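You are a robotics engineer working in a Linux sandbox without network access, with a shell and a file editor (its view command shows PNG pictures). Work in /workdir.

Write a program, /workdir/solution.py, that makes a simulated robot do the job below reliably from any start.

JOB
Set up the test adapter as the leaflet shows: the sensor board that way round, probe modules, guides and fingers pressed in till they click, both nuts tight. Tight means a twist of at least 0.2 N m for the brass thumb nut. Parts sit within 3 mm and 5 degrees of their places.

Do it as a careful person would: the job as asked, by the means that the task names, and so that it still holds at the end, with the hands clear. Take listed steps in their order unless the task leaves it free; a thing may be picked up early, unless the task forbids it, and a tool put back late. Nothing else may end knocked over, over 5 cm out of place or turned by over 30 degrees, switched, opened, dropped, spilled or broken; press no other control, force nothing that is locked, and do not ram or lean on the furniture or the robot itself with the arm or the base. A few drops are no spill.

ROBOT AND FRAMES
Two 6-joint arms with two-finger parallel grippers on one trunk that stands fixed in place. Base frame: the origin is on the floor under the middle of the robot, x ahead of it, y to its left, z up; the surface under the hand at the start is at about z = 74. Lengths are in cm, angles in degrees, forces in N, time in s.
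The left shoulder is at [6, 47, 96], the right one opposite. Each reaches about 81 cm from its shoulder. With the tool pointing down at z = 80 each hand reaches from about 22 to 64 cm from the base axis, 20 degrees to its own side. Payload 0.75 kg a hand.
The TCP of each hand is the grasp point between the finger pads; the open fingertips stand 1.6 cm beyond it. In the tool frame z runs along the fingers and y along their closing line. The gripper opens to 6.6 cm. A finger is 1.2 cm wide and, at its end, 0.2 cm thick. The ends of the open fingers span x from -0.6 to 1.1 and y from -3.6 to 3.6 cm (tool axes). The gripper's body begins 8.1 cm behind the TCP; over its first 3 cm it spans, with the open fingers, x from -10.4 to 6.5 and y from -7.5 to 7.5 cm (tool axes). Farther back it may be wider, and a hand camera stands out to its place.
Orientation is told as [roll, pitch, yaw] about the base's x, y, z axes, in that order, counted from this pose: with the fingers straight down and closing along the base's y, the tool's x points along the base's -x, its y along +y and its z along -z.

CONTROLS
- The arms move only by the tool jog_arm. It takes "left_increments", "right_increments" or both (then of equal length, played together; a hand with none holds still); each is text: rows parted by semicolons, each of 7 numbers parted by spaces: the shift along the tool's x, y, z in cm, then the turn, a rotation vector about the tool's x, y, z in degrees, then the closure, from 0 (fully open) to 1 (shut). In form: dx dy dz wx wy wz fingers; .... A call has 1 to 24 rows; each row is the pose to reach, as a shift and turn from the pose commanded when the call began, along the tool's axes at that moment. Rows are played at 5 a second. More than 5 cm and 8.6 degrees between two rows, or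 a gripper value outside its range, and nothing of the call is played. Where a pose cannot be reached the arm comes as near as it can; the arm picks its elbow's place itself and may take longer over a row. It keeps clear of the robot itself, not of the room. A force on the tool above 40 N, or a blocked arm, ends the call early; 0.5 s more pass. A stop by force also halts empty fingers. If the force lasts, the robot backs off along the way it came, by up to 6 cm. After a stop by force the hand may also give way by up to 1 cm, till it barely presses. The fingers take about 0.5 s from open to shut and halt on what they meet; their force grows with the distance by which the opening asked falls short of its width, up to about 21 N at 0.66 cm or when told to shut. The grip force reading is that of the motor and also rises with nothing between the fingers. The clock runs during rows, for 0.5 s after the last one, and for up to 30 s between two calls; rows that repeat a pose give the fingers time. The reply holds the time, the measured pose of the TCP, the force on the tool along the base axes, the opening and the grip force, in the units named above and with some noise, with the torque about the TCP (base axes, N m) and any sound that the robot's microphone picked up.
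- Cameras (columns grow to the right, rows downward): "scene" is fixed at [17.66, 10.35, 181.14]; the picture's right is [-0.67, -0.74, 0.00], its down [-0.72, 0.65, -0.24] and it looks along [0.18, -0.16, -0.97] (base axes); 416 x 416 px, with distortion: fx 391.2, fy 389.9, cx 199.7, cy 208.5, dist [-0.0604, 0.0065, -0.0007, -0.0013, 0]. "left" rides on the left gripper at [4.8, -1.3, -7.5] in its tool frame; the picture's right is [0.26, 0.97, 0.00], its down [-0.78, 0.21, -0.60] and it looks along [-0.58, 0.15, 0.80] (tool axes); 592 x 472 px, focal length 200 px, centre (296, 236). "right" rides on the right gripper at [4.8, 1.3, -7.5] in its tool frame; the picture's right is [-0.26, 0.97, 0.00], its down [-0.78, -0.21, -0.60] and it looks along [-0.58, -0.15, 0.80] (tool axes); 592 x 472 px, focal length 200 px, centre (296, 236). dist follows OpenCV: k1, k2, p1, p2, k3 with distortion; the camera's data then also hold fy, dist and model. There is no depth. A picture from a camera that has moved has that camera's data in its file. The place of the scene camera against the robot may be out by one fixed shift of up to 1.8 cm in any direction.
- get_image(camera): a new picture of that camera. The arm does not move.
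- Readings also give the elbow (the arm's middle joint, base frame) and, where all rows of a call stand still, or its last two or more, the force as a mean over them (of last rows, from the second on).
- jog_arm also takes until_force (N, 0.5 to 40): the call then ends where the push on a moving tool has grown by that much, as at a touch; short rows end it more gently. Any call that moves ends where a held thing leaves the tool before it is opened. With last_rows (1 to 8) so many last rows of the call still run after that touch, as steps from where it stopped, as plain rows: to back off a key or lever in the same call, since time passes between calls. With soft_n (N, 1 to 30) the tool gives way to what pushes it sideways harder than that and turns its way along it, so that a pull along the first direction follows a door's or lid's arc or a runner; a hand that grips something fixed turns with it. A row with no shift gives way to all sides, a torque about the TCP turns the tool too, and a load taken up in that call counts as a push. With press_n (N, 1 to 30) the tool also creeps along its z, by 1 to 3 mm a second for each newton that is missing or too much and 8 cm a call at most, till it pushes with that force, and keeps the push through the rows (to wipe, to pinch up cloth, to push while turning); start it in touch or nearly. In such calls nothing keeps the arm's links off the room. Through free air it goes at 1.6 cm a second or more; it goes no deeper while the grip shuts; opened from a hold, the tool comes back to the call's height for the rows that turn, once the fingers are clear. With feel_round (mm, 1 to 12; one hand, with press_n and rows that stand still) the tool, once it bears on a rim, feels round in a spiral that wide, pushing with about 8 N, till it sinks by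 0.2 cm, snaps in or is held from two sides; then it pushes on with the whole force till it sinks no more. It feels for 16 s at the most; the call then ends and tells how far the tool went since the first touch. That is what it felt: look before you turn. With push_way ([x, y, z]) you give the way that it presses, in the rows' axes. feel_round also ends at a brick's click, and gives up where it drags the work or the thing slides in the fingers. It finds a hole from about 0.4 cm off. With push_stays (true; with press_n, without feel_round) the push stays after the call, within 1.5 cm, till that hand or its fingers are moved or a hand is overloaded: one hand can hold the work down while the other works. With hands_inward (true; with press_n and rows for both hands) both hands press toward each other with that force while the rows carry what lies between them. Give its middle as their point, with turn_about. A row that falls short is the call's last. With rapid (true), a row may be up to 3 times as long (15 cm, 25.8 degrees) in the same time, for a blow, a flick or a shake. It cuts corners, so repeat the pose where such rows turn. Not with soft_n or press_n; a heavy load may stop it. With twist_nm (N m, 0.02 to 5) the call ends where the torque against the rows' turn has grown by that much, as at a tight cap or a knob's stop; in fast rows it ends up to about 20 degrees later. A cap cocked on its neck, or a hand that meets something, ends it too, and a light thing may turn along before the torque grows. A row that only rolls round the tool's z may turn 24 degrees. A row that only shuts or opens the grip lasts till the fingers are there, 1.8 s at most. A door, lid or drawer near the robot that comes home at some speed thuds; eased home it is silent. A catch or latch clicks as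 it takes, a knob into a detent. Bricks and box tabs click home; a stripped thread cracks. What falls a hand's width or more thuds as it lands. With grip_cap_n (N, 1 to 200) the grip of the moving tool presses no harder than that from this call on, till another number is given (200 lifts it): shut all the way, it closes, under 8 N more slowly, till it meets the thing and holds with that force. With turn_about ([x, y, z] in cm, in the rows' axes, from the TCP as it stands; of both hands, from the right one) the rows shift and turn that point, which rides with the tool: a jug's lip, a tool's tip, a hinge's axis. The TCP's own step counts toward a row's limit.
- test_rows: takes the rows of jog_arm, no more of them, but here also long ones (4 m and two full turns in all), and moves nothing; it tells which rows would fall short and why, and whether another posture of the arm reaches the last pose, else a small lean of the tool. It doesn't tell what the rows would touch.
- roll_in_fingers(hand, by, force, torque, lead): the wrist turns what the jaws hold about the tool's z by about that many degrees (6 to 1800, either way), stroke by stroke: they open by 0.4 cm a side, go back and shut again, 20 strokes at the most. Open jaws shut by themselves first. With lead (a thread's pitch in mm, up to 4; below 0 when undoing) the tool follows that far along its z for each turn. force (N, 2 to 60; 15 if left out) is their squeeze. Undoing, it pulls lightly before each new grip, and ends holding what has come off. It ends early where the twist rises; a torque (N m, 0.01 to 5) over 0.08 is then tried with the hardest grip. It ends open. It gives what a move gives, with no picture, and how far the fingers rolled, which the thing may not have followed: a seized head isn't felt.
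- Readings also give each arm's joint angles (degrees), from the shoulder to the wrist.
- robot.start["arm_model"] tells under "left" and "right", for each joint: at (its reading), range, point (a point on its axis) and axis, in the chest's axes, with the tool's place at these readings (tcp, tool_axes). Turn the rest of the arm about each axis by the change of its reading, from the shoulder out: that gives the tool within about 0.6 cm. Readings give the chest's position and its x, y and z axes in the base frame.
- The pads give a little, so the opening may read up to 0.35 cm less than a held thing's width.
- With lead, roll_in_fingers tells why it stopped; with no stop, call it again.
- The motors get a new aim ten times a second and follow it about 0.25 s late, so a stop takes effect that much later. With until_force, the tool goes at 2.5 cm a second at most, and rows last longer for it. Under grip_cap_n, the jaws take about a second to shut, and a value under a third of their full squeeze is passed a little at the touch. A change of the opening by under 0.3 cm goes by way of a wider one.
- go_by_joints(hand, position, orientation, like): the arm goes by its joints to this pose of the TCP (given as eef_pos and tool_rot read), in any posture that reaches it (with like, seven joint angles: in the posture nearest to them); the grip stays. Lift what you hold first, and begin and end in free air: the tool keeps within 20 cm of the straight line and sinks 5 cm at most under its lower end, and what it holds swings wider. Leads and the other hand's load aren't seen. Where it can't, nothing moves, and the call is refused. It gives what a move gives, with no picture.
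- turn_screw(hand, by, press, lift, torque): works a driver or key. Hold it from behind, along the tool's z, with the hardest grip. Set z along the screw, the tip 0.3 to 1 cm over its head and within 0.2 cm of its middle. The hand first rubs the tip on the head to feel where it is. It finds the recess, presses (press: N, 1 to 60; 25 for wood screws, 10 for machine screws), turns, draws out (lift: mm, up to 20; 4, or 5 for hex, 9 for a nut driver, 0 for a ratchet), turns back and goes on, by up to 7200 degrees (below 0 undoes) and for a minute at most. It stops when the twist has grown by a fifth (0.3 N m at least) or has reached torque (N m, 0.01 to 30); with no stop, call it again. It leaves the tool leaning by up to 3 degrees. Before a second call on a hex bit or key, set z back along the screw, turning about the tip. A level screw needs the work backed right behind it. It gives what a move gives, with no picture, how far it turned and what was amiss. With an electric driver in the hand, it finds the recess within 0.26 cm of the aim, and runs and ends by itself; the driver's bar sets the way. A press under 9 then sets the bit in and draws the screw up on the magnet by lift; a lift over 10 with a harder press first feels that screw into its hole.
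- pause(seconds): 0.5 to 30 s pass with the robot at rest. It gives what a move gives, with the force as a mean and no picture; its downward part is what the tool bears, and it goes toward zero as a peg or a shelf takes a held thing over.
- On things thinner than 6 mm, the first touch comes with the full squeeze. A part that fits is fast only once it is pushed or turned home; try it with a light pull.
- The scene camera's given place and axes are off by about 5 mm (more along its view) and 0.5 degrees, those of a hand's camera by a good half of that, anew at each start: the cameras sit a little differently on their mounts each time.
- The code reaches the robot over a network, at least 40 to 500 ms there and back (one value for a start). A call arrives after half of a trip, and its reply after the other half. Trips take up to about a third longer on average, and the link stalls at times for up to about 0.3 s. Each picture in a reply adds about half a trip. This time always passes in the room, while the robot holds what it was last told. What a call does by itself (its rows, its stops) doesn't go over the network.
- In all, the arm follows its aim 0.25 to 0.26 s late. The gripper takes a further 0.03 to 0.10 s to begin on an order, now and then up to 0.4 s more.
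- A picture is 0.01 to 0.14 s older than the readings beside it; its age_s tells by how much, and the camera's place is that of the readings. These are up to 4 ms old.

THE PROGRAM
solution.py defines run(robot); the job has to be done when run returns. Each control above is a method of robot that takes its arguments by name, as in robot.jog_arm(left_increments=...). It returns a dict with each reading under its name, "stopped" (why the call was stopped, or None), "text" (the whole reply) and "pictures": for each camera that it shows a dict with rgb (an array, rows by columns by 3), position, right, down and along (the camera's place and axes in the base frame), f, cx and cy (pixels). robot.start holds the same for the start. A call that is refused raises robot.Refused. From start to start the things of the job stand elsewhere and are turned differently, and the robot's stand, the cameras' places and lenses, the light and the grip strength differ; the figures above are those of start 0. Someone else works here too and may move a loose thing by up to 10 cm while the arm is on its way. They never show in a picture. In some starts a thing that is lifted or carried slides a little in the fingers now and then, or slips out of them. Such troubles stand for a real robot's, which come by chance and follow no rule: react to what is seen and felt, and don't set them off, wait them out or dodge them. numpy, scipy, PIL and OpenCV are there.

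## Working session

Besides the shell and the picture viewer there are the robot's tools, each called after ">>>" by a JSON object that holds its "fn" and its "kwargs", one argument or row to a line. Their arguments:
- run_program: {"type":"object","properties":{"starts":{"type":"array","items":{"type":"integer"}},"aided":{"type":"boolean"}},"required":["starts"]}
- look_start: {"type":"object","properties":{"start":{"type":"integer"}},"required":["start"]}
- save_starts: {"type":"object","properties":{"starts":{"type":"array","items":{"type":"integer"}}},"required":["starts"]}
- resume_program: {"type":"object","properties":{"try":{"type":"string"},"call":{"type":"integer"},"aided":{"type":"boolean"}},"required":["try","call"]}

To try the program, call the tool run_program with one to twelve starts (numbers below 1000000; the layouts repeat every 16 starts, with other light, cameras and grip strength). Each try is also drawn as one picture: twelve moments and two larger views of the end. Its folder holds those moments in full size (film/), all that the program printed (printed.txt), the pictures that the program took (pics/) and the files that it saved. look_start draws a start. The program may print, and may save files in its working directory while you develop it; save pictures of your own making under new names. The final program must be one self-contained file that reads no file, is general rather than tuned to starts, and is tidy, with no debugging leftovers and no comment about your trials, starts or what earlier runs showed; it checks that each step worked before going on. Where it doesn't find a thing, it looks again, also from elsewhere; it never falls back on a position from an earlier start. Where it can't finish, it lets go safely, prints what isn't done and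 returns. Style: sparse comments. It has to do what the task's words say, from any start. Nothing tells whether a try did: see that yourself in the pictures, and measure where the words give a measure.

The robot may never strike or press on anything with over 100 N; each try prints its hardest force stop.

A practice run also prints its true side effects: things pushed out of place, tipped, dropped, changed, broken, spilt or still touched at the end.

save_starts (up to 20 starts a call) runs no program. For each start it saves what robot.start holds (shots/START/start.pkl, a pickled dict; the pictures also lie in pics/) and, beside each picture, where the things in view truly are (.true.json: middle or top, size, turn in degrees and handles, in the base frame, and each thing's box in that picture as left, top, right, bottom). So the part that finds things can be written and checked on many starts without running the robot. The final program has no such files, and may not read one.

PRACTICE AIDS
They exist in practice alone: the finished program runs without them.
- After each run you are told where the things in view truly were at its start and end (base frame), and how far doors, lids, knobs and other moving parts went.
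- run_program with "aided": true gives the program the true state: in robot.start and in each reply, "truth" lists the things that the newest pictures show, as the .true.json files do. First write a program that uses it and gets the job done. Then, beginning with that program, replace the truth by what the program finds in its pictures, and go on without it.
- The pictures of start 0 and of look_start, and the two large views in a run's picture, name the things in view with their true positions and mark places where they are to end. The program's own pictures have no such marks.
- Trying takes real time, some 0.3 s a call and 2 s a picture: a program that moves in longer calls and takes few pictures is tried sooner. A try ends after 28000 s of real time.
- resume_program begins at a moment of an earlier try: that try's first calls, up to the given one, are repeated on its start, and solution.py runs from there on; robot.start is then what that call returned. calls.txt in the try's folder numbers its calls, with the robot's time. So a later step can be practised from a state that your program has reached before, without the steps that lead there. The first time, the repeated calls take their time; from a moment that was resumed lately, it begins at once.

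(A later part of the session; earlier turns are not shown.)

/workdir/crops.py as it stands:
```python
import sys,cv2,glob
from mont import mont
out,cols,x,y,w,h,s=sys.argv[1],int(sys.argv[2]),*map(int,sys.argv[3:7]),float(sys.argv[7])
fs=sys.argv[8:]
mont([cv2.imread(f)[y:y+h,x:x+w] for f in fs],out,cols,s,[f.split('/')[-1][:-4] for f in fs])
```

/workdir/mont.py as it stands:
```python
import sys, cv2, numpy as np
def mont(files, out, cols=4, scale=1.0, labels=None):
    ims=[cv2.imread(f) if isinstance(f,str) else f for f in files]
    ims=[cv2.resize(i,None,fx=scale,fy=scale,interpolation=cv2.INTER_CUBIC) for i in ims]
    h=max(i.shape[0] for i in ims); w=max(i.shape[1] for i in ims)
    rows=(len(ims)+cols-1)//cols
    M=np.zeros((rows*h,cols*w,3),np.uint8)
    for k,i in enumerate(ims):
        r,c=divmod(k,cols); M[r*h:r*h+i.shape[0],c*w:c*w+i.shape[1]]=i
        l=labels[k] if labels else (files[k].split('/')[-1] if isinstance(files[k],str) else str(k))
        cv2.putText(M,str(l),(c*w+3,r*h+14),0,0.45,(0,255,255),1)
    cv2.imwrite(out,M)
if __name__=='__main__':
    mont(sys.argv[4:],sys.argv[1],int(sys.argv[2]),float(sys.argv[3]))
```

```bash
cd /workdir; sed -n '/^PROBES/,/^class/p;/def enter/,/def slip_on/p' src_035/h_job.py; for r in 035_start0 035_start1 035_start2 035_start3; do echo "#### $r"; sed -n '/=====/,/CHECKPOINT s1 /p' runs/$r/out.txt | grep -v -E "^go|  base|cand|^#|sight|cpu|hover|examine|CHECK" | cut -c1-130 | head -34; done
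```

```text
PROBES = ((0, 0), (0, 0), (0, 0), (-0.1, 0), (0.1, 0), (0, 0.1), (0, -0.1), (-0.2, 0), (0.2, 0), (0, 0.2), (0, -0.2))
SHOVES = ((4, 0), (7, 0), (10, 0), (13, 0), (13, 5), (13, -5), (16, 0), (16, 8), (16, -8), (20, 0))
NAIL = np.array([1.0, 0.0, 1.68])
TIGHT = 0.3


class Job(Hands):
    def enter(self, seat, foot, tipped=np.eye(4)):
        """Pecks with the part's foot till it sinks into its hole; returns the goal and the sideways aim.

        The first landing stays in the air and only shows where the arm comes to rest.
        """
        hold, arm = self.hold, self.hold.arm
        self.go(arm, hold.tool(shifted(self.rig.base() @ hold.goal @ tipped, (seat.entry + 2) * UP)))
        out, bias = arm.outward(), np.zeros(3)
        goal = self.take_aim(seat)
        for k, probe in enumerate(PROBES):
            aside, height = probe @ np.array([out, np.cross(UP, out)]), seat.entry + (-seat.reach if k else 0.6)
            T = hold.tool(shifted(goal @ tipped, aside + height * UP - bias))
            arm.rise(T, 1.4 + seat.reach * (k > 0))
            arm.land(T, free=not k)
            miss, start = self.offset(goal, foot) - aside - height * UP, arm.aim
            dbg('land', k, probe, 'miss', np.array([miss @ out, miss @ np.cross(UP, out)]), 'z %.2f' % (self.offset(goal, foot)[2] - seat.entry), arm.reply[arm.side + '_ft_force'][2], between(goal @ tipped, hold.place)[3:])
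            if k and seat.reach < seat.depth and (norm(miss[:2]) < 0.17 or self.offset(goal, foot)[2] < seat.entry - 0.15):
                for down, outward in ((4, 0), (5, -4), (5, 3), (8, 0)):
                    if self.offset(goal, foot)[2] > seat.entry - seat.depth:
                        arm.ramp(start + arm.load(outward * out - down * UP, goal[:3, 3]))
                        dbg('   push', down, outward, self.offset(goal, foot) - seat.entry * UP, arm.reply[arm.side + '_ft_force'][2])
            felt = self.offset(goal, foot)[2] < seat.entry - seat.depth
            goal = self.take_aim(seat)
            seen, lean = self.offset(goal, foot), lean_of(inv(goal @ tipped) @ hold.place)
            dbg('   seen', seen - seat.entry * UP, 'lean %.1f' % lean)
            if self.clicked() or felt and seen[2] < seat.entry - seat.depth + 0.12 and norm(seen[:2]) < 0.45 and lean < 7:
                return goal, aside - bias * [1, 1, 0]
            bias += 0.6 * miss * [1, 1, 0] if k else 0.4 * miss
        raise Halt('the %s does not go into its hole' % seat.kind.name)

    def lower(self, goal, aside, height):
        """Leads the held part down its studs or hole, as far as it goes freely."""
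        hold, arm = self.hold, self.hold.arm
        start = hold.place[2, 3] - goal[2, 3]
        for h in np.linspace(start, height, int(max(start - height, 0) / 1.6) + 2)[1:]:
            arm.move(hold.tool(shifted(goal, aside + h * UP)), 0.6, False)
            dbg('  lower %.2f' % h, gap(goal, hold.place), arm.reply[arm.side + '_ft_force'])
            if hold.place[2, 3] - goal[2, 3] > h + 0.6:
                return

    def bear(self, arm, shoves, travel):
        """Pushes down, and to and fro, ever harder till it clicks or the hand has sunk that far; then eases off."""
        start, floor = arm.q + arm.offset(arm.q, arm.lean), arm.pose[2, 3] - travel
        point, ahead = apply(arm.pose, PAD), unit(np.cross(arm.pose[:3, 1], UP))
        for down, forth in shoves:
            if self.clicked() or arm.pose[2, 3] < floor:
                break
            arm.ramp(start + arm.load(forth * ahead - down * UP, point), 2)
            dbg('   bear', down, forth, '%.2f' % (arm.pose[2, 3] - floor - travel), arm.reply[arm.side + '_ft_force'])
        arm.ramp(arm.q + arm.offset(arm.q, arm.lean) + arm.load(-1.5 * UP, point), 2)

    def click(self, seat):
        hold = self.hold
        goal, aside = self.enter(seat, -seat.kind.foot * UP)
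        if seat.entry > 1.5:
            self.lower(goal, aside, 0.3)
        self.bear(hold.arm, SHOVES, hold.place[2, 3] - goal[2, 3] + 0.6)
        if not self.clicked():
            raise Halt('the %s does not click' % seat.kind.name)
        return goal

    def thread_on(self, seat):
        goal, aside = self.enter(seat, np.zeros(3))
        self.lower(goal, aside, seat.release)
        return goal

    def lay(self, seat):
        return self.enter(seat, np.zeros(3))[0]

    def span(self, seat):
        """Puts a plate on both studs: the hole near the hand first, then the far one."""
        hold, arm = self.hold, self.hold.arm
        side = 1 if apply(hold.grip.pose, PAD - (0, 0, 2))[1] > 0 else -1
        hinge = frame((0, side * STUD, 0))

        def tipped(lift, swing=0.0):
            return hinge @ frame(turn=rz(swing) @ rx(-side * lift)) @ inv(hinge)

        goal, aside = self.enter(seat, hinge[:3, 3], tipped(3))
        bias = 0.0
        for swing in (0, 0, 0.6, -0.6, 1.2, -1.2, 1.8, -1.8):
            arm.move(hold.tool(shifted(goal @ tipped(2.5, swing - bias), aside + (seat.entry - 0.7) * UP)), 0.5, False)
            arm.move(hold.tool(shifted(goal @ tipped(-0.3, swing - bias), aside + (seat.entry - 0.8) * UP)), 0.5, False)
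            bias += 0.6 * (between(goal, hold.place)[5] - swing)
            goal = self.take_aim(seat)
            dbg('level', swing, '%.2f' % bias, self.offset(goal, hinge[:3, 3]) - seat.entry * UP, self.offset(goal, -hinge[:3, 3]) - seat.entry * UP)
            if self.offset(goal, -hinge[:3, 3])[2] < seat.entry - 0.4:
                self.lower(goal, aside, seat.release)
                return goal
        raise Halt('the %s does not go over the far stud' % seat.kind.name)

    def examine(self, seat):
        """Looks at a part that was let go over its seat; returns its pose in the seat's frame."""
        thing, arm = seat.thing, self.active
        if arm is None or norm(gap(arm.pose, thing.pose)[:2]) > 16:
            arm = self.vantage(thing.pose[:2, 3], 22.0)
        view = arm.look()
        thing.astray = True
        goal = self.line_up(arm, view, seat) @ seat.pose
        goal = min((goal @ turn for turn in thing.kind.turns), key=lambda T: norm(between(T, thing.pose)[3:]))
        tip, turn = (1.5, 0.7) if thing.kind in TOPS else (3.0, 0.01 if thing.kind.round else 3.0)
        tries = [(goal, 0.2)] + [(shifted(goal, h * UP), 0.35) for h in np.arange(0.5, seat.entry + 0.3, 0.7)]
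        if seat.entry < 1:
            tries += [(goal @ frame((0, 0, -0.2), rot(lean)) @ frame(0.7 * UP), 0.2)
                      for lean in ((11, 0, 0), (-11, 0, 0), (22, 0, 0), (-22, 0, 0), (0, 12, 0), (0, -12, 0))]
        fits = [locate(view, thing.kind.shape, T, spread(0.1, 0.1, up, tip, tip, turn), self.placed()) for T, up in tries]
        fit = max(fits, key=lambda f: min(1.0, f.count / 8) * f.share + 0.07 * (f is fits[0]))
        dbg('examine', ['%.2f' % f.share for f in fits], '%d' % fit.count, between(goal, fit.pose), self.heard[self.mark:], snap('examine', view, [(thing.kind.shape, fit.pose)]))
        if fit.share < 0.3:
            seat.filled = False
            raise Halt('the %s is not on its seat' % thing.kind.name)
        thing.pose, thing.astray = fit.pose, False
        return inv(goal) @ fit.pose

    def press(self, seat, spot):
        """Presses on a spot of a part with the shut fingers."""
        thing = seat.thing
        room, point, options = Room(self.placed(thing)), apply(thing.pose, spot), []
        for arm in self.arms:
            for heading in range(-180, 180, 15):
                for tilt in range(15, 48, 4):
                    R = leaning(heading, tilt)
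                    T = frame(point - R @ NAIL, R)
                    options.append((max(strain(arm, T), strain(arm, shifted(T, 2 * UP))) + (tilt / 35) ** 4
                                    + (arm is not self.active), arm, T))
        options = sorted(options, key=lambda option: option[0])[:40]
        cost, arm, T = min(((cost + tightness(*np.subtract(room.clearance(arm.side, shifted(T, -0.4 * UP), 0.0), 0.15)), arm, T)
                            for cost, arm, T in options), key=lambda option: option[0])
        dbg('press', arm.side, '%.2f' % cost, '%.0f %.0f' % (yaw_of(T @ frame(turn=DOWN)), 180 - lean_of(T)))
        if cost == np.inf:
            raise Halt('no finger gets to the %s' % thing.kind.name)
        self.go(arm, shifted(T, 2.2 * UP))
        arm.fingers(0.0)
        self.examine(seat)
        T = frame(apply(thing.pose, spot) - T[:3, :3] @ NAIL, T[:3, :3])
        arm.rise(T, 1.6)
        arm.land(shifted(T, 0.45 * UP))
        T = shifted(T, 0.8 * gap(arm.pose, T)[:3] * [1, 1, 0])
        arm.rise(T, 1.4)
        arm.land(shifted(T, -0.1 * UP))
        dbg('  touch', gap(T, arm.pose), arm.reply[arm.side + '_ft_force'])
        self.bear(arm, SHOVES[:3], 1.6)
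        arm.move(shifted(arm.pose, 2 * UP - 1.5 * arm.pose[:3, 2]), 1.0)
        arm.fingers(3.0)

    def finish(self, seat):
        """Checks a part that was let go, and presses it down where it hangs on a stud."""
        kind = seat.kind
        for attempt in range(4):
            off = self.examine(seat)
            if kind is NUT:
                return self.tighten(seat)
            if seat.way == 'click':
                if self.clicked():
                    return
                break
            ends = [np.array([0, y, TOPS[kind]]) for y in (-7.7, 7.7)] if seat.way == 'span' \
                else [np.array([0.5 if seat.way == 'thread_on' else 0, 0, skin(kind.shape)[:, 2].max()])]
            high = max(ends, key=lambda spot: apply(off, spot)[2])
            if norm(off[:2, 3]) > 0.5:
                break
            if apply(off, high)[2] - high[2] < 0.25 and lean_of(off) < 4.5 + 3 * (kind not in TOPS):
                return
            if attempt < 3:
                self.press(seat, high)
        seat.filled = False
        raise Halt('the %s does not sit right' % kind.name)

    def tighten(self, seat):
        """Turns the nut down stroke by stroke, till the wrist feels it tight on the bar."""
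        nut, room, options = seat.thing, Room(self.placed(seat.thing)), []
        low = self.rig.base() @ seat.pose
        for arm in self.arms:
            ahead = np.degrees(np.arctan2(*(low[:2, 3] - sided(arm.side, frame(SHOULDER))[:2, 3])[::-1]))
            for grip in NUT.rests[0].grips[:7]:
                good = [h for h in ahead + np.arange(-55, 56, 5) if all(
                    strain(arm, frame(low[:3, 3] + up * UP, rz(h)) @ grip.pose) < 3.5 for up in (-0.2, 1.5))
                    and min(room.clearance(arm.side, frame(low[:3, 3], rz(h)) @ grip.pose, 3.6)) > 0.2]
                if len(good) > 4 and np.ptp(good) < 5 * len(good):
                    options.append((np.ptp(good) - 2.5 * grip.tilt, arm, grip, good[-1], good[0]))
        if not options:
            raise Halt('no hand can turn the nut')
        _, arm, grip, first, last = max(options, key=lambda option: option[0])
        place, heights = nut.pose[:3, 3].copy(), []
        dbg('tighten', arm.side, grip.tilt, first, last)

        def arc(start, end, sink):
            path = [arm.q]
            for h in np.linspace(start, end, int(abs(end - start) / 7.2) + 2)[1:]:
                path.append(arm.joints(frame(place - sink * UP, rz(h)) @ grip.pose, path[-1]))
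            return path[1:]

        T = frame(place, rz(first)) @ grip.pose
        arm.fingers(3.7, 1)
        self.go(arm, shifted(T, 2.5 * UP))
        for stroke in range(int(4500 / (first - last))):
            near = place[2] - low[2, 3] < 0.27
            if stroke % 3 == 0 or near:
                view = arm.look()
                low = self.line_up(arm, view, seat) @ seat.pose
                fit = locate(view, NUT.shape, frame(np.r_[low[:2, 3], place[2]]), spread(0.06, 0.06, 0.15, 0.7, 0.7, 0.01))
                if fit.share > 0.4:
                    place, nut.pose = np.r_[(low[:2, 3] + fit.pose[:2, 3]) / 2, fit.pose[2, 3]], fit.pose
                dbg('stroke', stroke, 'h %.2f share %.2f' % (place[2] - low[2, 3], fit.share), stroke % 9 or snap('nut', view, [(NUT.shape, fit.pose)]))
            if stroke == 0:
                arm.land(frame(place, rz(first)) @ grip.pose, 0.4)
            heights.append(place[2])
            if len(heights) > 12 and heights[-12] - place[2] < 0.05 and not near:
                raise Halt('the nut does not run down')
            steps, twists = np.linspace(first, last, int((first - last) / 7.2) + 2 if near else 2), []
            for start, end in zip(steps, steps[1:]):
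                arm.follow(arc(start, end, 0.12), False, 0.0 if start == first else None)
                moment = np.array(arm.reply[arm.side + '_moment'])
                twists.append(moment @ arm.pose[:3, 2] / arm.pose[2, 2])
                dbg(near and say('    tw %.0f %.2f mz %.2f w %.2f d6 %.2f' % (end, twists[-1], moment[2], arm.width, (arm.aim - arm.q)[5])))
                if near and twists[-1] > TIGHT + 0.5:
                    break
            seated = near and len(heights) > 3 and heights[-3] - place[2] < 0.04
            if near and max(twists) > (0.23 if seated else TIGHT + 0.5):
                arm.follow([arm.q], False, 3.7)
                arm.move(shifted(arm.pose, 2 * UP - 2 * arm.pose[:3, 2]), 1.5)
                return
            place[2] -= 0.125 * (first - last) / 360 * (not near)
            arm.follow(arc(end, first, 0.0), True, 3.7)
        raise Halt('the nut does not get tight')

    def fetch(self, seat):
        """Picks the seat's part up, by way of the table where it needs another hand or grip."""
        if seat.thing is None:
            spare = [thing for thing in self.every(seat.kind) if not thing.done]
            seat.thing = max(spare, key=lambda thing: thing.pose[1, 3] * np.sign(seat.pose[1, 3] + 0.1))
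        thing = seat.thing
        for _ in range(4):
            if self.hold is None:
                for lost in (thing.holder, thing):
                    if lost and lost.astray:
                        self.find(lost)
                home = self.rig.base() @ seat.pose
                fitted = norm(gap(home, thing.pose)[:2]) < 1
                self.pick(self.plan(thing, seat), max(3.5, thing.kind.foot * bool(thing.holder) + 1.6,
                                                      fitted * (seat.entry + 1.5 + gap(thing.pose, home)[2])))
            if self.hold.rest is None:
                return
            self.put_down()
        raise Halt('the %s cannot be brought to its seat' % thing.kind.name)

    def install(self, seat):
        for attempt in range(9):
            dbg('=====', seat.kind.name, seat.pose[:3, 3], 'attempt', attempt, 'call', self.robot.n)
            try:
                if attempt:
                    self.recover()
                    if self.hold and self.hold.rest is None and self.hold.failed and seat.kind.rests[0].steady:
                        self.set_aside()
                if not seat.filled:
                    self.fetch(seat)
                    self.mark, self.hold.failed = len(self.heard), True
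                    goal = getattr(self, seat.way)(seat)
                    seat.filled = True
                    self.let_go(goal)
                self.finish(seat)
                seat.thing.done = True
                if seat.kind not in (NUT,):
                    seat.thing.pose = min((self.rig.base() @ seat.pose @ turn for turn in seat.kind.turns),
                                          key=lambda T: norm(between(T, seat.thing.pose)[3:]))
                return
            except (Halt, self.robot.Refused) as why:
                print('%s: %s' % (seat.kind.name, why))
                dbg('HALT', why)
        raise Halt('the %s could not be fitted' % seat.kind.name)

    def withdraw(self):
        """Puts down what is held and takes the hands away."""
        for action in (self.recover, lambda: self.hold and self.set_aside(),
                       lambda: self.active and self.go(self.active, sided(self.active.side, ASIDE))):
            try:
                action()
            except (Halt, self.robot.Refused) as why:
                print(why)


def run(robot):
    job, seats = Job(robot), sum(leaflet_steps(), [])
    try:
        job.survey()
        for seat in seats:
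            job.install(seat)
    except (Halt, robot.Refused) as why:
        print('Stopped: %s. Not done: %s.' % (why, ', '.join(
            seat.kind.name for seat in seats if not (seat.thing and seat.thing.done))))
    job.withdraw()
#### 035_start0
===== red probe module [0.   4.75 0.  ] attempt 0 call 29
plan red probe module direct 4.63 ('right', 64, 51)
grip 1.56 of 1.70 [-0.13 -0.03  0.02 -0.14  0.18  0.24]
  held 0.83 0.87 n 50 [-0.03  0.    0.02  0.32 -0.69  0.25] 1.56
  held 0.82 0.88 n 50 [-0.03 -0.    0.03  0.37 -0.6   0.3 ] 1.56
land 0 (0, 0) miss [-0.23  0.03] z 0.46 3.1 [-0.25  0.41 -0.23]
  held 0.83 0.88 n 50 [-0.03  0.    0.04  0.26 -0.72  0.21] 1.56
   seen [-0.18 -0.25  0.43] lean 0.4
land 1 (0, 0) miss [ 0.13 -0.11] z 0.09 4.0 [ 0.22 -0.26 -0.11]
  held 0.85 0.86 n 40 [-0.04  0.02  0.03  0.02 -3.21  0.06] 1.56
   seen [0.18 0.1  0.04] lean 2.8
land 2 (0, 0) miss [-0.  0.] z -0.08 5.5 [ 0.11  0.03 -0.07]
   push 4 0 [-0.02 -0.01 -0.15] 9.8
   push 5 -4 [-0.02 -0.05 -0.18] 11.2
   push 5 3 [ 0.   -0.09 -0.32] 8.4
  held 0.82 0.88 n 38 [-0.06  0.02  0.03 -0.75 -6.51 -0.58] 1.56
   seen [ 0.06  0.09 -0.3 ] lean 3.3
   bear 4 0 0.00 [4.3, 3.3, 9.9]
   bear 7 0 -0.07 [-1.4, -1.1, 12.8]
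   << 56 jog_arm None heard: snap
   bear 10 0 -0.34 [0.2, 0.4, 14.3]
  open [1.31 1.31 1.31 1.3 ]
===== blue probe module [0.   2.85 0.  ] attempt 0 call 60
plan blue probe module direct 4.40 ('right', 64, 47)
grip 1.58 of 1.70 [-0.19 -0.06  0.02 -0.05  0.23  0.  ]
  held 0.84 0.87 n 48 [-0.03  0.03 -0.04  0.48 -0.64  0.54] 1.58
  held 0.76 0.80 n 44 [-0.02  0.02 -0.02  0.65 -0.63  0.69] 1.58
land 0 (0, 0) miss [-0.02 -0.  ] z 0.42 3.0 [-0.14  0.23 -0.02]
  held 0.85 0.86 n 49 [-0.02  0.03 -0.02  0.25 -0.36  0.33] 1.58
   seen [-0.04  0.01  0.42] lean 0.5
land 1 (0, 0) miss [-0.08 -0.02] z 0.01 3.5 [-0.3  -0.2   0.01]
   push 4 0 [-0.04 -0.04 -0.13] 7.6
   push 5 -4 [-0.06 -0.09 -0.15] 10.7
   push 5 3 [-0.01 -0.06 -0.16] 9.0
#### 035_start1
===== red probe module [0.   4.75 0.  ] attempt 0 call 54
plan red probe module direct 4.40 ('right', 64, 47)
  reland [-0.12  0.06 -0.07 -0.06  0.07  0.15]
grip 1.57 of 1.70 [-0.05 -0.05  0.05 -0.34  0.08  0.11]
  held 0.79 0.83 n 44 [-0.1   0.01 -0.    0.52 -0.68  0.52] 1.57
  held 0.84 0.86 n 46 [-0.09  0.01  0.01  0.44 -0.55  0.43] 1.57
land 0 (0, 0) miss [-0.14  0.05] z 0.37 2.9 [-0.24  0.28 -0.21]
  held 0.83 0.85 n 46 [-0.09  0.01  0.01  0.26 -0.48  0.25] 1.57
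   seen [-0.17 -0.06  0.39] lean 0.5
land 1 (0, 0) miss [ 0.07 -0.04] z -0.02 4.8 [-0.04  0.14  0.09]
   push 4 0 [ 0.09  0.05 -0.09] 8.3
   push 5 -4 [-0.08 -0.01 -0.33] 8.9
  held 0.81 0.85 n 33 [-0.12  0.01 -0.   -0.35 -3.79 -0.33] 1.57
   seen [ 0.01  0.17 -0.31] lean 3.3
   bear 4 0 -0.01 [-7.0, -5.3, 10.4]
   bear 7 0 -0.03 [2.4, 0.9, 11.5]
   << 77 jog_arm None heard: snap
   bear 10 0 -0.27 [-4.0, -1.8, 12.5]
  open [1.38 1.38 1.38 1.35]
===== blue probe module [0.   2.85 0.  ] attempt 0 call 81
plan blue probe module direct 3.73 ('right', 64, 43)
grip 1.57 of 1.70 [-0.15 -0.06 -0.04  0.06  0.35  0.21]
  held 0.86 0.88 n 46 [ 0.04  0.02  0.03  0.23 -0.75  0.29] 1.57
  held 0.81 0.82 n 44 [ 0.06  0.02  0.05  0.21 -1.42  0.28] 1.57
land 0 (0, 0) miss [-0.14  0.06] z 0.41 3.3 [-0.24  0.41  0.17]
  held 0.82 0.83 n 44 [ 0.05  0.02  0.05 -0.03 -0.75  0.02] 1.57
   seen [-0.15  0.06  0.39] lean 1.1
land 1 (0, 0) miss [-0.02  0.04] z -0.01 1.3 [-0.04  0.14  0.3 ]
   push 4 0 [-0.08  0.08 -0.13] 6.0
   push 5 -4 [-0.08  0.06 -0.17] 9.5
   push 5 3 [-0.04  0.08 -0.19] 8.2
   push 8 0 [-0.03  0.02 -0.3 ] 10.4
  held 0.76 0.80 n 32 [ 0.01  0.03  0.05 -0.74 -4.66 -0.74] 1.56
   seen [ 0.05  0.22 -0.31] lean 4.0
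#### 035_start2
===== red probe module [0.   4.75 0.  ] attempt 0 call 28
plan red probe module direct 4.22 ('right', 64, 47)
  reland [-0.21 -0.02 -0.    0.11  0.16  0.24]
grip 1.54 of 1.70 [-0.23  0.07 -0.   -0.22  0.26  0.27]
  held 0.81 0.84 n 48 [-0.03  0.04  0.05  0.91 -0.52  1.05] 1.54
  held 0.81 0.81 n 47 [-0.02  0.04  0.07  0.58 -0.6   0.71] 1.54
land 0 (0, 0) miss [-0.14  0.14] z 0.32 2.4 [-0.32  0.27  0.39]
  held 0.81 0.80 n 48 [-0.03  0.04  0.07  0.64 -0.41  0.76] 1.54
   seen [-0.22 -0.01  0.27] lean 0.5
land 1 (0, 0) miss [ 0.06 -0.08] z 0.05 3.4 [ 0.03  0.05 -0.01]
   push 4 0 [ 0.08 -0.06 -0.23] 6.1
  held 0.81 0.81 n 37 [-0.04  0.05  0.07  0.12 -3.08  0.24] 1.54
   seen [ 0.15  0.11 -0.26] lean 2.7
   bear 4 0 -0.05 [5.0, 3.7, 8.0]
   bear 7 0 -0.11 [3.7, 2.8, 10.1]
   << 52 jog_arm None heard: snap
   bear 10 0 -0.41 [5.4, 3.6, 11.7]
  open [1.35 1.35 1.35 1.35]
===== blue probe module [0.   2.85 0.  ] attempt 0 call 56
plan blue probe module direct 3.74 ('right', 64, 43)
  reland [-0.06  0.17 -0.11 -0.15  0.44  0.55]
grip 1.55 of 1.70 [ 0.06  0.08 -0.09 -0.37 -0.28  0.29]
  held 0.68 0.68 n 37 [-0.08 -0.    0.15 -1.91 -0.73 -2.13] 1.55
  held 0.67 0.71 n 37 [-0.06 -0.01  0.15 -1.67 -1.31 -1.9 ] 1.55
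land 0 (0, 0) miss [-0.12  0.  ] z 0.63 3.4 [-0.37  0.38 -0.11]
  held 0.68 0.70 n 37 [-0.05 -0.01  0.15 -1.66 -1.76 -1.92] 1.55
   seen [-0.07 -0.06  0.63] lean 0.2
land 1 (0, 0) miss [-0.09 -0.03] z -0.11 6.6 [-0.02  0.26 -0.14]
   push 4 0 [ 0.02  0.04 -0.16] 9.3
   push 5 -4 [-0.14 -0.15 -0.3 ] 10.0
  held 0.48 0.52 n 19 [-0.1  -0.02  0.13 -1.45 -4.33 -1.67] 1.52
   seen [-0.07 -0.   -0.28] lean 2.5
   bear 4 0 -0.09 [3.1, 2.4, 9.4]
   bear 7 0 -0.11 [7.4, 5.6, 12.4]
#### 035_start3
===== red probe module [0.   4.75 0.  ] attempt 0 call 29
plan red probe module direct 4.58 ('right', 64, 43)
grip 1.56 of 1.70 [-0.13 -0.11  0.06 -0.06  0.52 -0.16]
  held 0.74 0.81 n 40 [-0.2  -0.01  0.06 -0.15 -0.66 -0.23] 1.56
  held 0.77 0.78 n 41 [-0.18 -0.02  0.07  0.06 -1.94 -0.04] 1.56
land 0 (0, 0) miss [ 0.1  -0.01] z 0.59 1.8 [-0.08  0.05  0.2 ]
  held 0.76 0.76 n 41 [-0.17 -0.02  0.07  0.06 -2.44 -0.04] 1.56
   seen [0.07 0.11 0.54] lean 0.5
land 1 (0, 0) miss [0.05 0.  ] z 0.18 2.9 [ 0.29 -0.18 -0.15]
   push 4 0 [-0.04  0.07 -0.2 ] 7.0
   push 5 -4 [-0.13 -0.23 -0.34] 9.0
  held 0.70 0.58 n 29 [-0.22 -0.    0.06 -0.06 -7.52 -0.1 ] 1.56
   seen [-0.05  0.07 -0.3 ] lean 4.8
   bear 4 0 -0.03 [-3.2, -2.8, 6.3]
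   bear 7 0 -0.08 [-7.6, -5.4, 10.2]
   bear 10 0 -0.13 [5.3, 4.5, 11.4]
   << 54 jog_arm None heard: snap
   bear 13 0 -0.34 [-0.7, -0.1, 14.2]
  open [1.26 1.26 1.26 1.26]
===== blue probe module [0.   2.85 0.  ] attempt 0 call 58
plan blue probe module direct 4.09 ('right', 0, 51)
  reland [-0.33 -0.32 -0.37 -0.2   0.57 -0.55]
grip 0.49 of 0.60 [-0.04  0.05 -0.04 -0.18  0.32  0.29]
  held 0.80 0.81 n 38 [ 0.04  0.    0.08  0.02 -0.51  0.  ] 0.49
  held 0.85 0.87 n 40 [ 0.05  0.    0.09  0.04 -1.09  0.02] 0.49
land 0 (0, 0) miss [-0.05  0.23] z 0.47 2.3 [0.14 0.33 0.28]
  held 0.85 0.88 n 40 [ 0.05  0.    0.09  0.04 -1.02  0.01] 0.49
   seen [-0.17  0.17  0.51] lean 0.4
land 1 (0, 0) miss [-0.01  0.  ] z 0.08 2.8 [-0.04  0.02  0.09]
   push 4 0 [ 0.07  0.01 -0.19] 5.0
   push 5 -4 [ 0.07 -0.01 -0.19] 8.9
   push 5 3 [ 0.14  0.04 -0.35] 6.1
  held 0.83 0.82 n 31 [ 0.03 -0.01  0.08  0.03 -1.82 -0.04] 0.49
   seen [ 0.18  0.03 -0.3 ] lean 0.9
```

```bash
cd /workdir; python3 crops.py v/a.png 3 400 380 420 420 1.1 runs/038_start4/s/039_held.jpg runs/038_start4/s/040_held.jpg runs/038_start4/s/041_held.jpg runs/038_start1/s/025_held.jpg runs/038_start1/s/026_held.jpg runs/038_start1/s/027_held.jpg
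```

```text
(no output)
```

View /workdir/v/a.png

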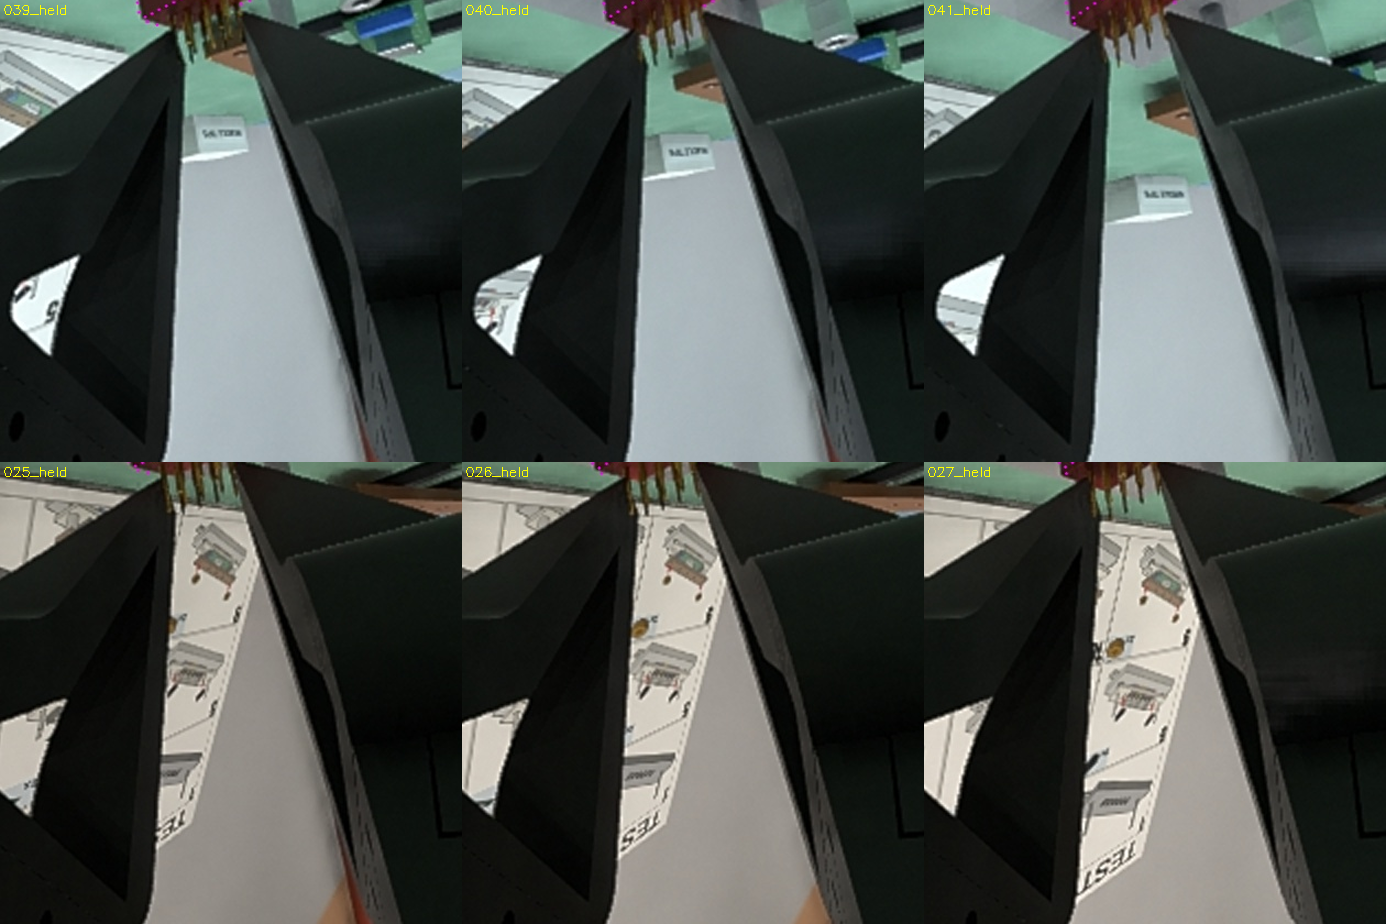

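```bash
cd /workdir; python3 crops.py v/a.png 3 490 270 220 200 2.1 runs/038_start4/s/039_held.jpg runs/038_start4/s/040_held.jpg runs/038_start4/s/041_held.jpg runs/038_start1/s/025_held.jpg runs/038_start1/s/026_held.jpg runs/038_start1/s/027_held.jpg;  sed -n '/def load/,/^class/p' src_035/c_arm.py; sed -n '/def land/,/def line_to/p' src_035/c_arm.py; grep -n "Seat(kind\|MODULE_GRIPS =" -A1 src_035/e_plan.py
```

```text
    def load(self, force, at):
        """The change of aim with which the joints bear on a point with that force."""
        J = jacobian(self.side, self.q + self.errors[:6])
        moment = np.cross(at - self.pose[:3, 3], force)
        return (np.degrees(J[:3].T @ force) + J[3:].T @ moment) / 100 / STIFFNESS


class Rig:
    def land(self, T, pace=0.25, free=False):
        """Comes over T first and then straight down to it."""
        height = max(self.pose[2, 3] - T[2, 3], 0.1)
        n = int(height / pace) + 1
        heights = height * (1 - np.arange(n + 1) / n)
        line = np.array([self.joints(shifted(T, h * UP), self.q) for h in heights])
        aside = np.clip((heights / height - 0.3) / 0.7, 0, 1)[:, None] * (self.q - line[0])
        self.follow(np.clip(line + aside, np.minimum(self.q, line[-1]), np.maximum(self.q, line[-1]))[1:], free)

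    def line_to(self, T, start=None, pace=2.5):
207:MODULE_GRIPS = grips(1.6, 0, 0.6, back=-0.1) + grips(1.6, 90, 1.6, 2.5, back=-0.2) \
208-    + grips(1.6, 64, 1.7, 1.5, back=-0.2) + grips(1.6, -64, 1.7, 1.5, back=-0.2)
--
241:        [Seat(kind, (2.5 - k) * 1.9, 0, 'click', 0.7, 0.1, 0.22)
242-         for k, kind in enumerate((RED, BLUE, YELLOW, YELLOW, RED, BLUE))],
--
250:        [Seat(kind, y, top, 'click', kind.foot, 0.6, 0.4, host=BAR)
251-         for kind, y in ((WHITE_PIN, 4.2), (ORANGE_PIN, 0), (WHITE_PIN, -4.2))]]
```

View /workdir/v/a.png

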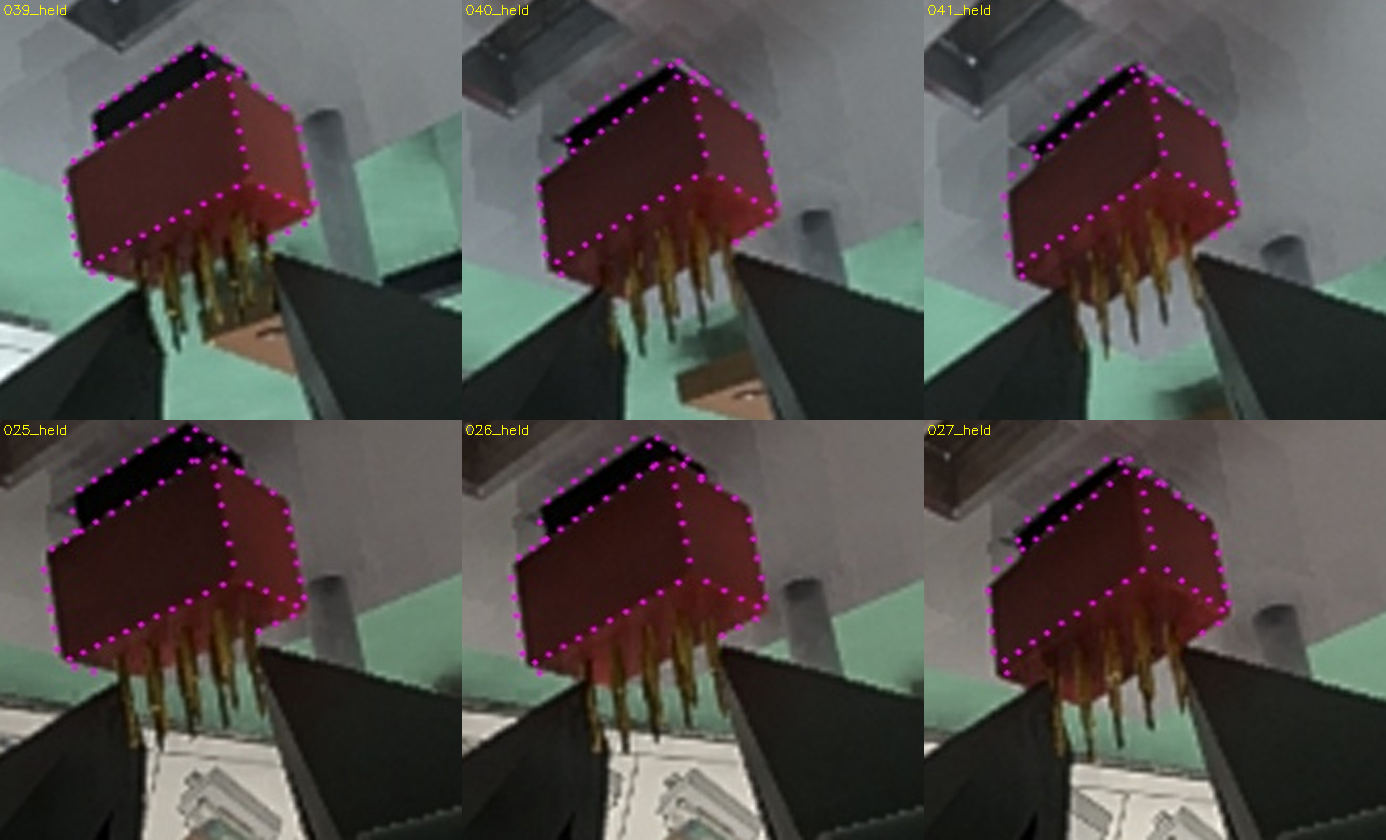

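```bash
cd /workdir; cat dev.py replay.py | head -90; sed -n 1,40p refit.py; ls -la runs/035_start0 runs/036_start3 runs/038_start4 | grep -E "log|runs"
```

```text
exec(open('/workdir/harness.py').read())
import replay
say=print
def snap(*a,**k): pass
def draw(view,items,s=2,box=None,gam=1,others=()):
    im=view.rgb[:,:,::-1]
    if gam!=1: im=(255*(im/255.)**gam).astype(np.uint8)
    x0,y0,w,h=box or (0,0,im.shape[1],im.shape[0])
    im=cv2.resize(im[y0:y0+h,x0:x0+w],None,fx=s,fy=s,interpolation=cv2.INTER_CUBIC)
    for k,(shape,T) in enumerate(items):
        p,t,w=visible_edges(view,shape,T,others,pitch=3)
        for u in (view.project(apply(T,p))+0.5-[x0,y0])*s-0.5:
            cv2.circle(im,(int(round(u[0]*16)),int(round(u[1]*16))),10,[(0,0,255),(255,0,255),(0,255,255),(255,255,0)][k%4],-1,cv2.LINE_AA,4)
    return im
import pickle,os,sys
def readlog(run):
    f=open('/workdir/runs/%s/log.pkl'%run,'rb'); L=[]
    while True:
        try: L.append(pickle.load(f))
        except (EOFError,pickle.UnpicklingError): return L
class Done(BaseException): pass
class Fake:
    class Refused(Exception): pass
    def __init__(s,run): s.L=readlog(run); s.start=s.L[0][2]; s.k=0
    def __getattr__(s,name):
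        def call(**kw):
            s.k+=1
            if s.k>=len(s.L): raise Done()
            n,k,r=s.L[s.k]; assert n==name,(s.k,n,name)
            if 'refused' in r: raise s.Refused(r['refused'])
            return r
        return call
exec(open('dev.py').read())
def getobs(runs,name,tags,every=1,most=6):
    out=[]
    for run in runs:
        L=replay.readlog(run)
        if os.path.exists('runs/%s/obs.pkl'%run): O=pickle.load(open('runs/%s/obs.pkl'%run,'rb'))
        else:
            O=[];f=open('runs/%s/obs.log'%run,'rb')
            try:
                while 1: O.append(pickle.load(f))
            except EOFError: pass
        pics=[k for k in range(len(L)) if 'refused' not in L[k][2]]
        cnt=0
        for n,tag,kind,pose,T,free,tool in O:
            if kind==name:
                cnt=cnt+1 if tag=='held' else 0
                if tag in tags and cnt<=most:
                    e=L[pics[n]]; v=View(e[2]['pictures'][e[1]['camera']]); v.pose=pose; v.free=np.unpackbits(free).reshape(v.free.shape); v.tag=(run,n,tag,cnt); v.tool=tool
                    out.append([v,T,tag])
    return out[::every]
def fitp(make,P,free,obs,iters=7,reach=2.5):
    P=dict(P); obs=[[o[0],o[1],o[2],o[1]] for o in obs]
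    for it in range(iters):
        sh=make(P); shs=[make({**P,k:P[k]+1e-5}) for k in free]
        n=len(free); H=np.eye(n)*1; g=np.zeros(n); keepd=[]
        for o in obs:
            view,T=o[0],o[1]
            eye=apply(inv(T),view.pose[:3,3]); C=inv(view.pose)@T
            p,t,w=sh.samples(eye,3/view.focal[0]); loc=apply(C,p)
            keep=(loc[:,2]>1.5)&view.sees(view.pixels(loc))&~sh.hides(eye,p,-0.025)
            ps=[s.samples(eye,3/view.focal[0])[0] for s in shs]
            if any(len(x)!=len(p) for x in ps) or keep.sum()<10: keepd.append(None); continue
            p0=p[keep]; uv,nr=edge_normals(view,C,p0,t[keep]); off,st=edge_offsets(view,uv,nr,reach)
            J=edge_jacobian(view,C,p0,nr)
            K=np.array([((view.pixels(apply(C,x[keep]))-uv)*nr).sum(1)/1e-5 for x in ps]).T
            W=w[keep]*st/(1+(off/(reach/2.5))**2)**2
            I=spread(.5,.5,.03,.2,.2,3) if o[2]!='held' else spread(.5,.5,.5,3,3,3)
            A=J.T@(J*W[:,None])+I; B=J.T@(K*W[:,None]); b=J.T@(W*off)+I@between(T,o[3]); Ai=np.linalg.inv(A)
            H+=K.T@(K*W[:,None])-B.T@Ai@B; g+=K.T@(W*off)-B.T@Ai@b; keepd.append((Ai,B,b))
        d=np.linalg.solve(H,g)
runs/035_start0:
-rw-r--r--  1 agent agent 220142047 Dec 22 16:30 log.pkl
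runs/036_start3:
-rw-r--r--  1 agent agent 85075028 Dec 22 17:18 log.pkl
-rw-r--r--  1 agent agent  3099247 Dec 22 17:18 obs.log
runs/038_start4:
-rw-r--r--  1 agent agent 60493970 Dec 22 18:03 log.pkl
-rw-r--r--  1 agent agent  1389455 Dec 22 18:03 obs.log
```

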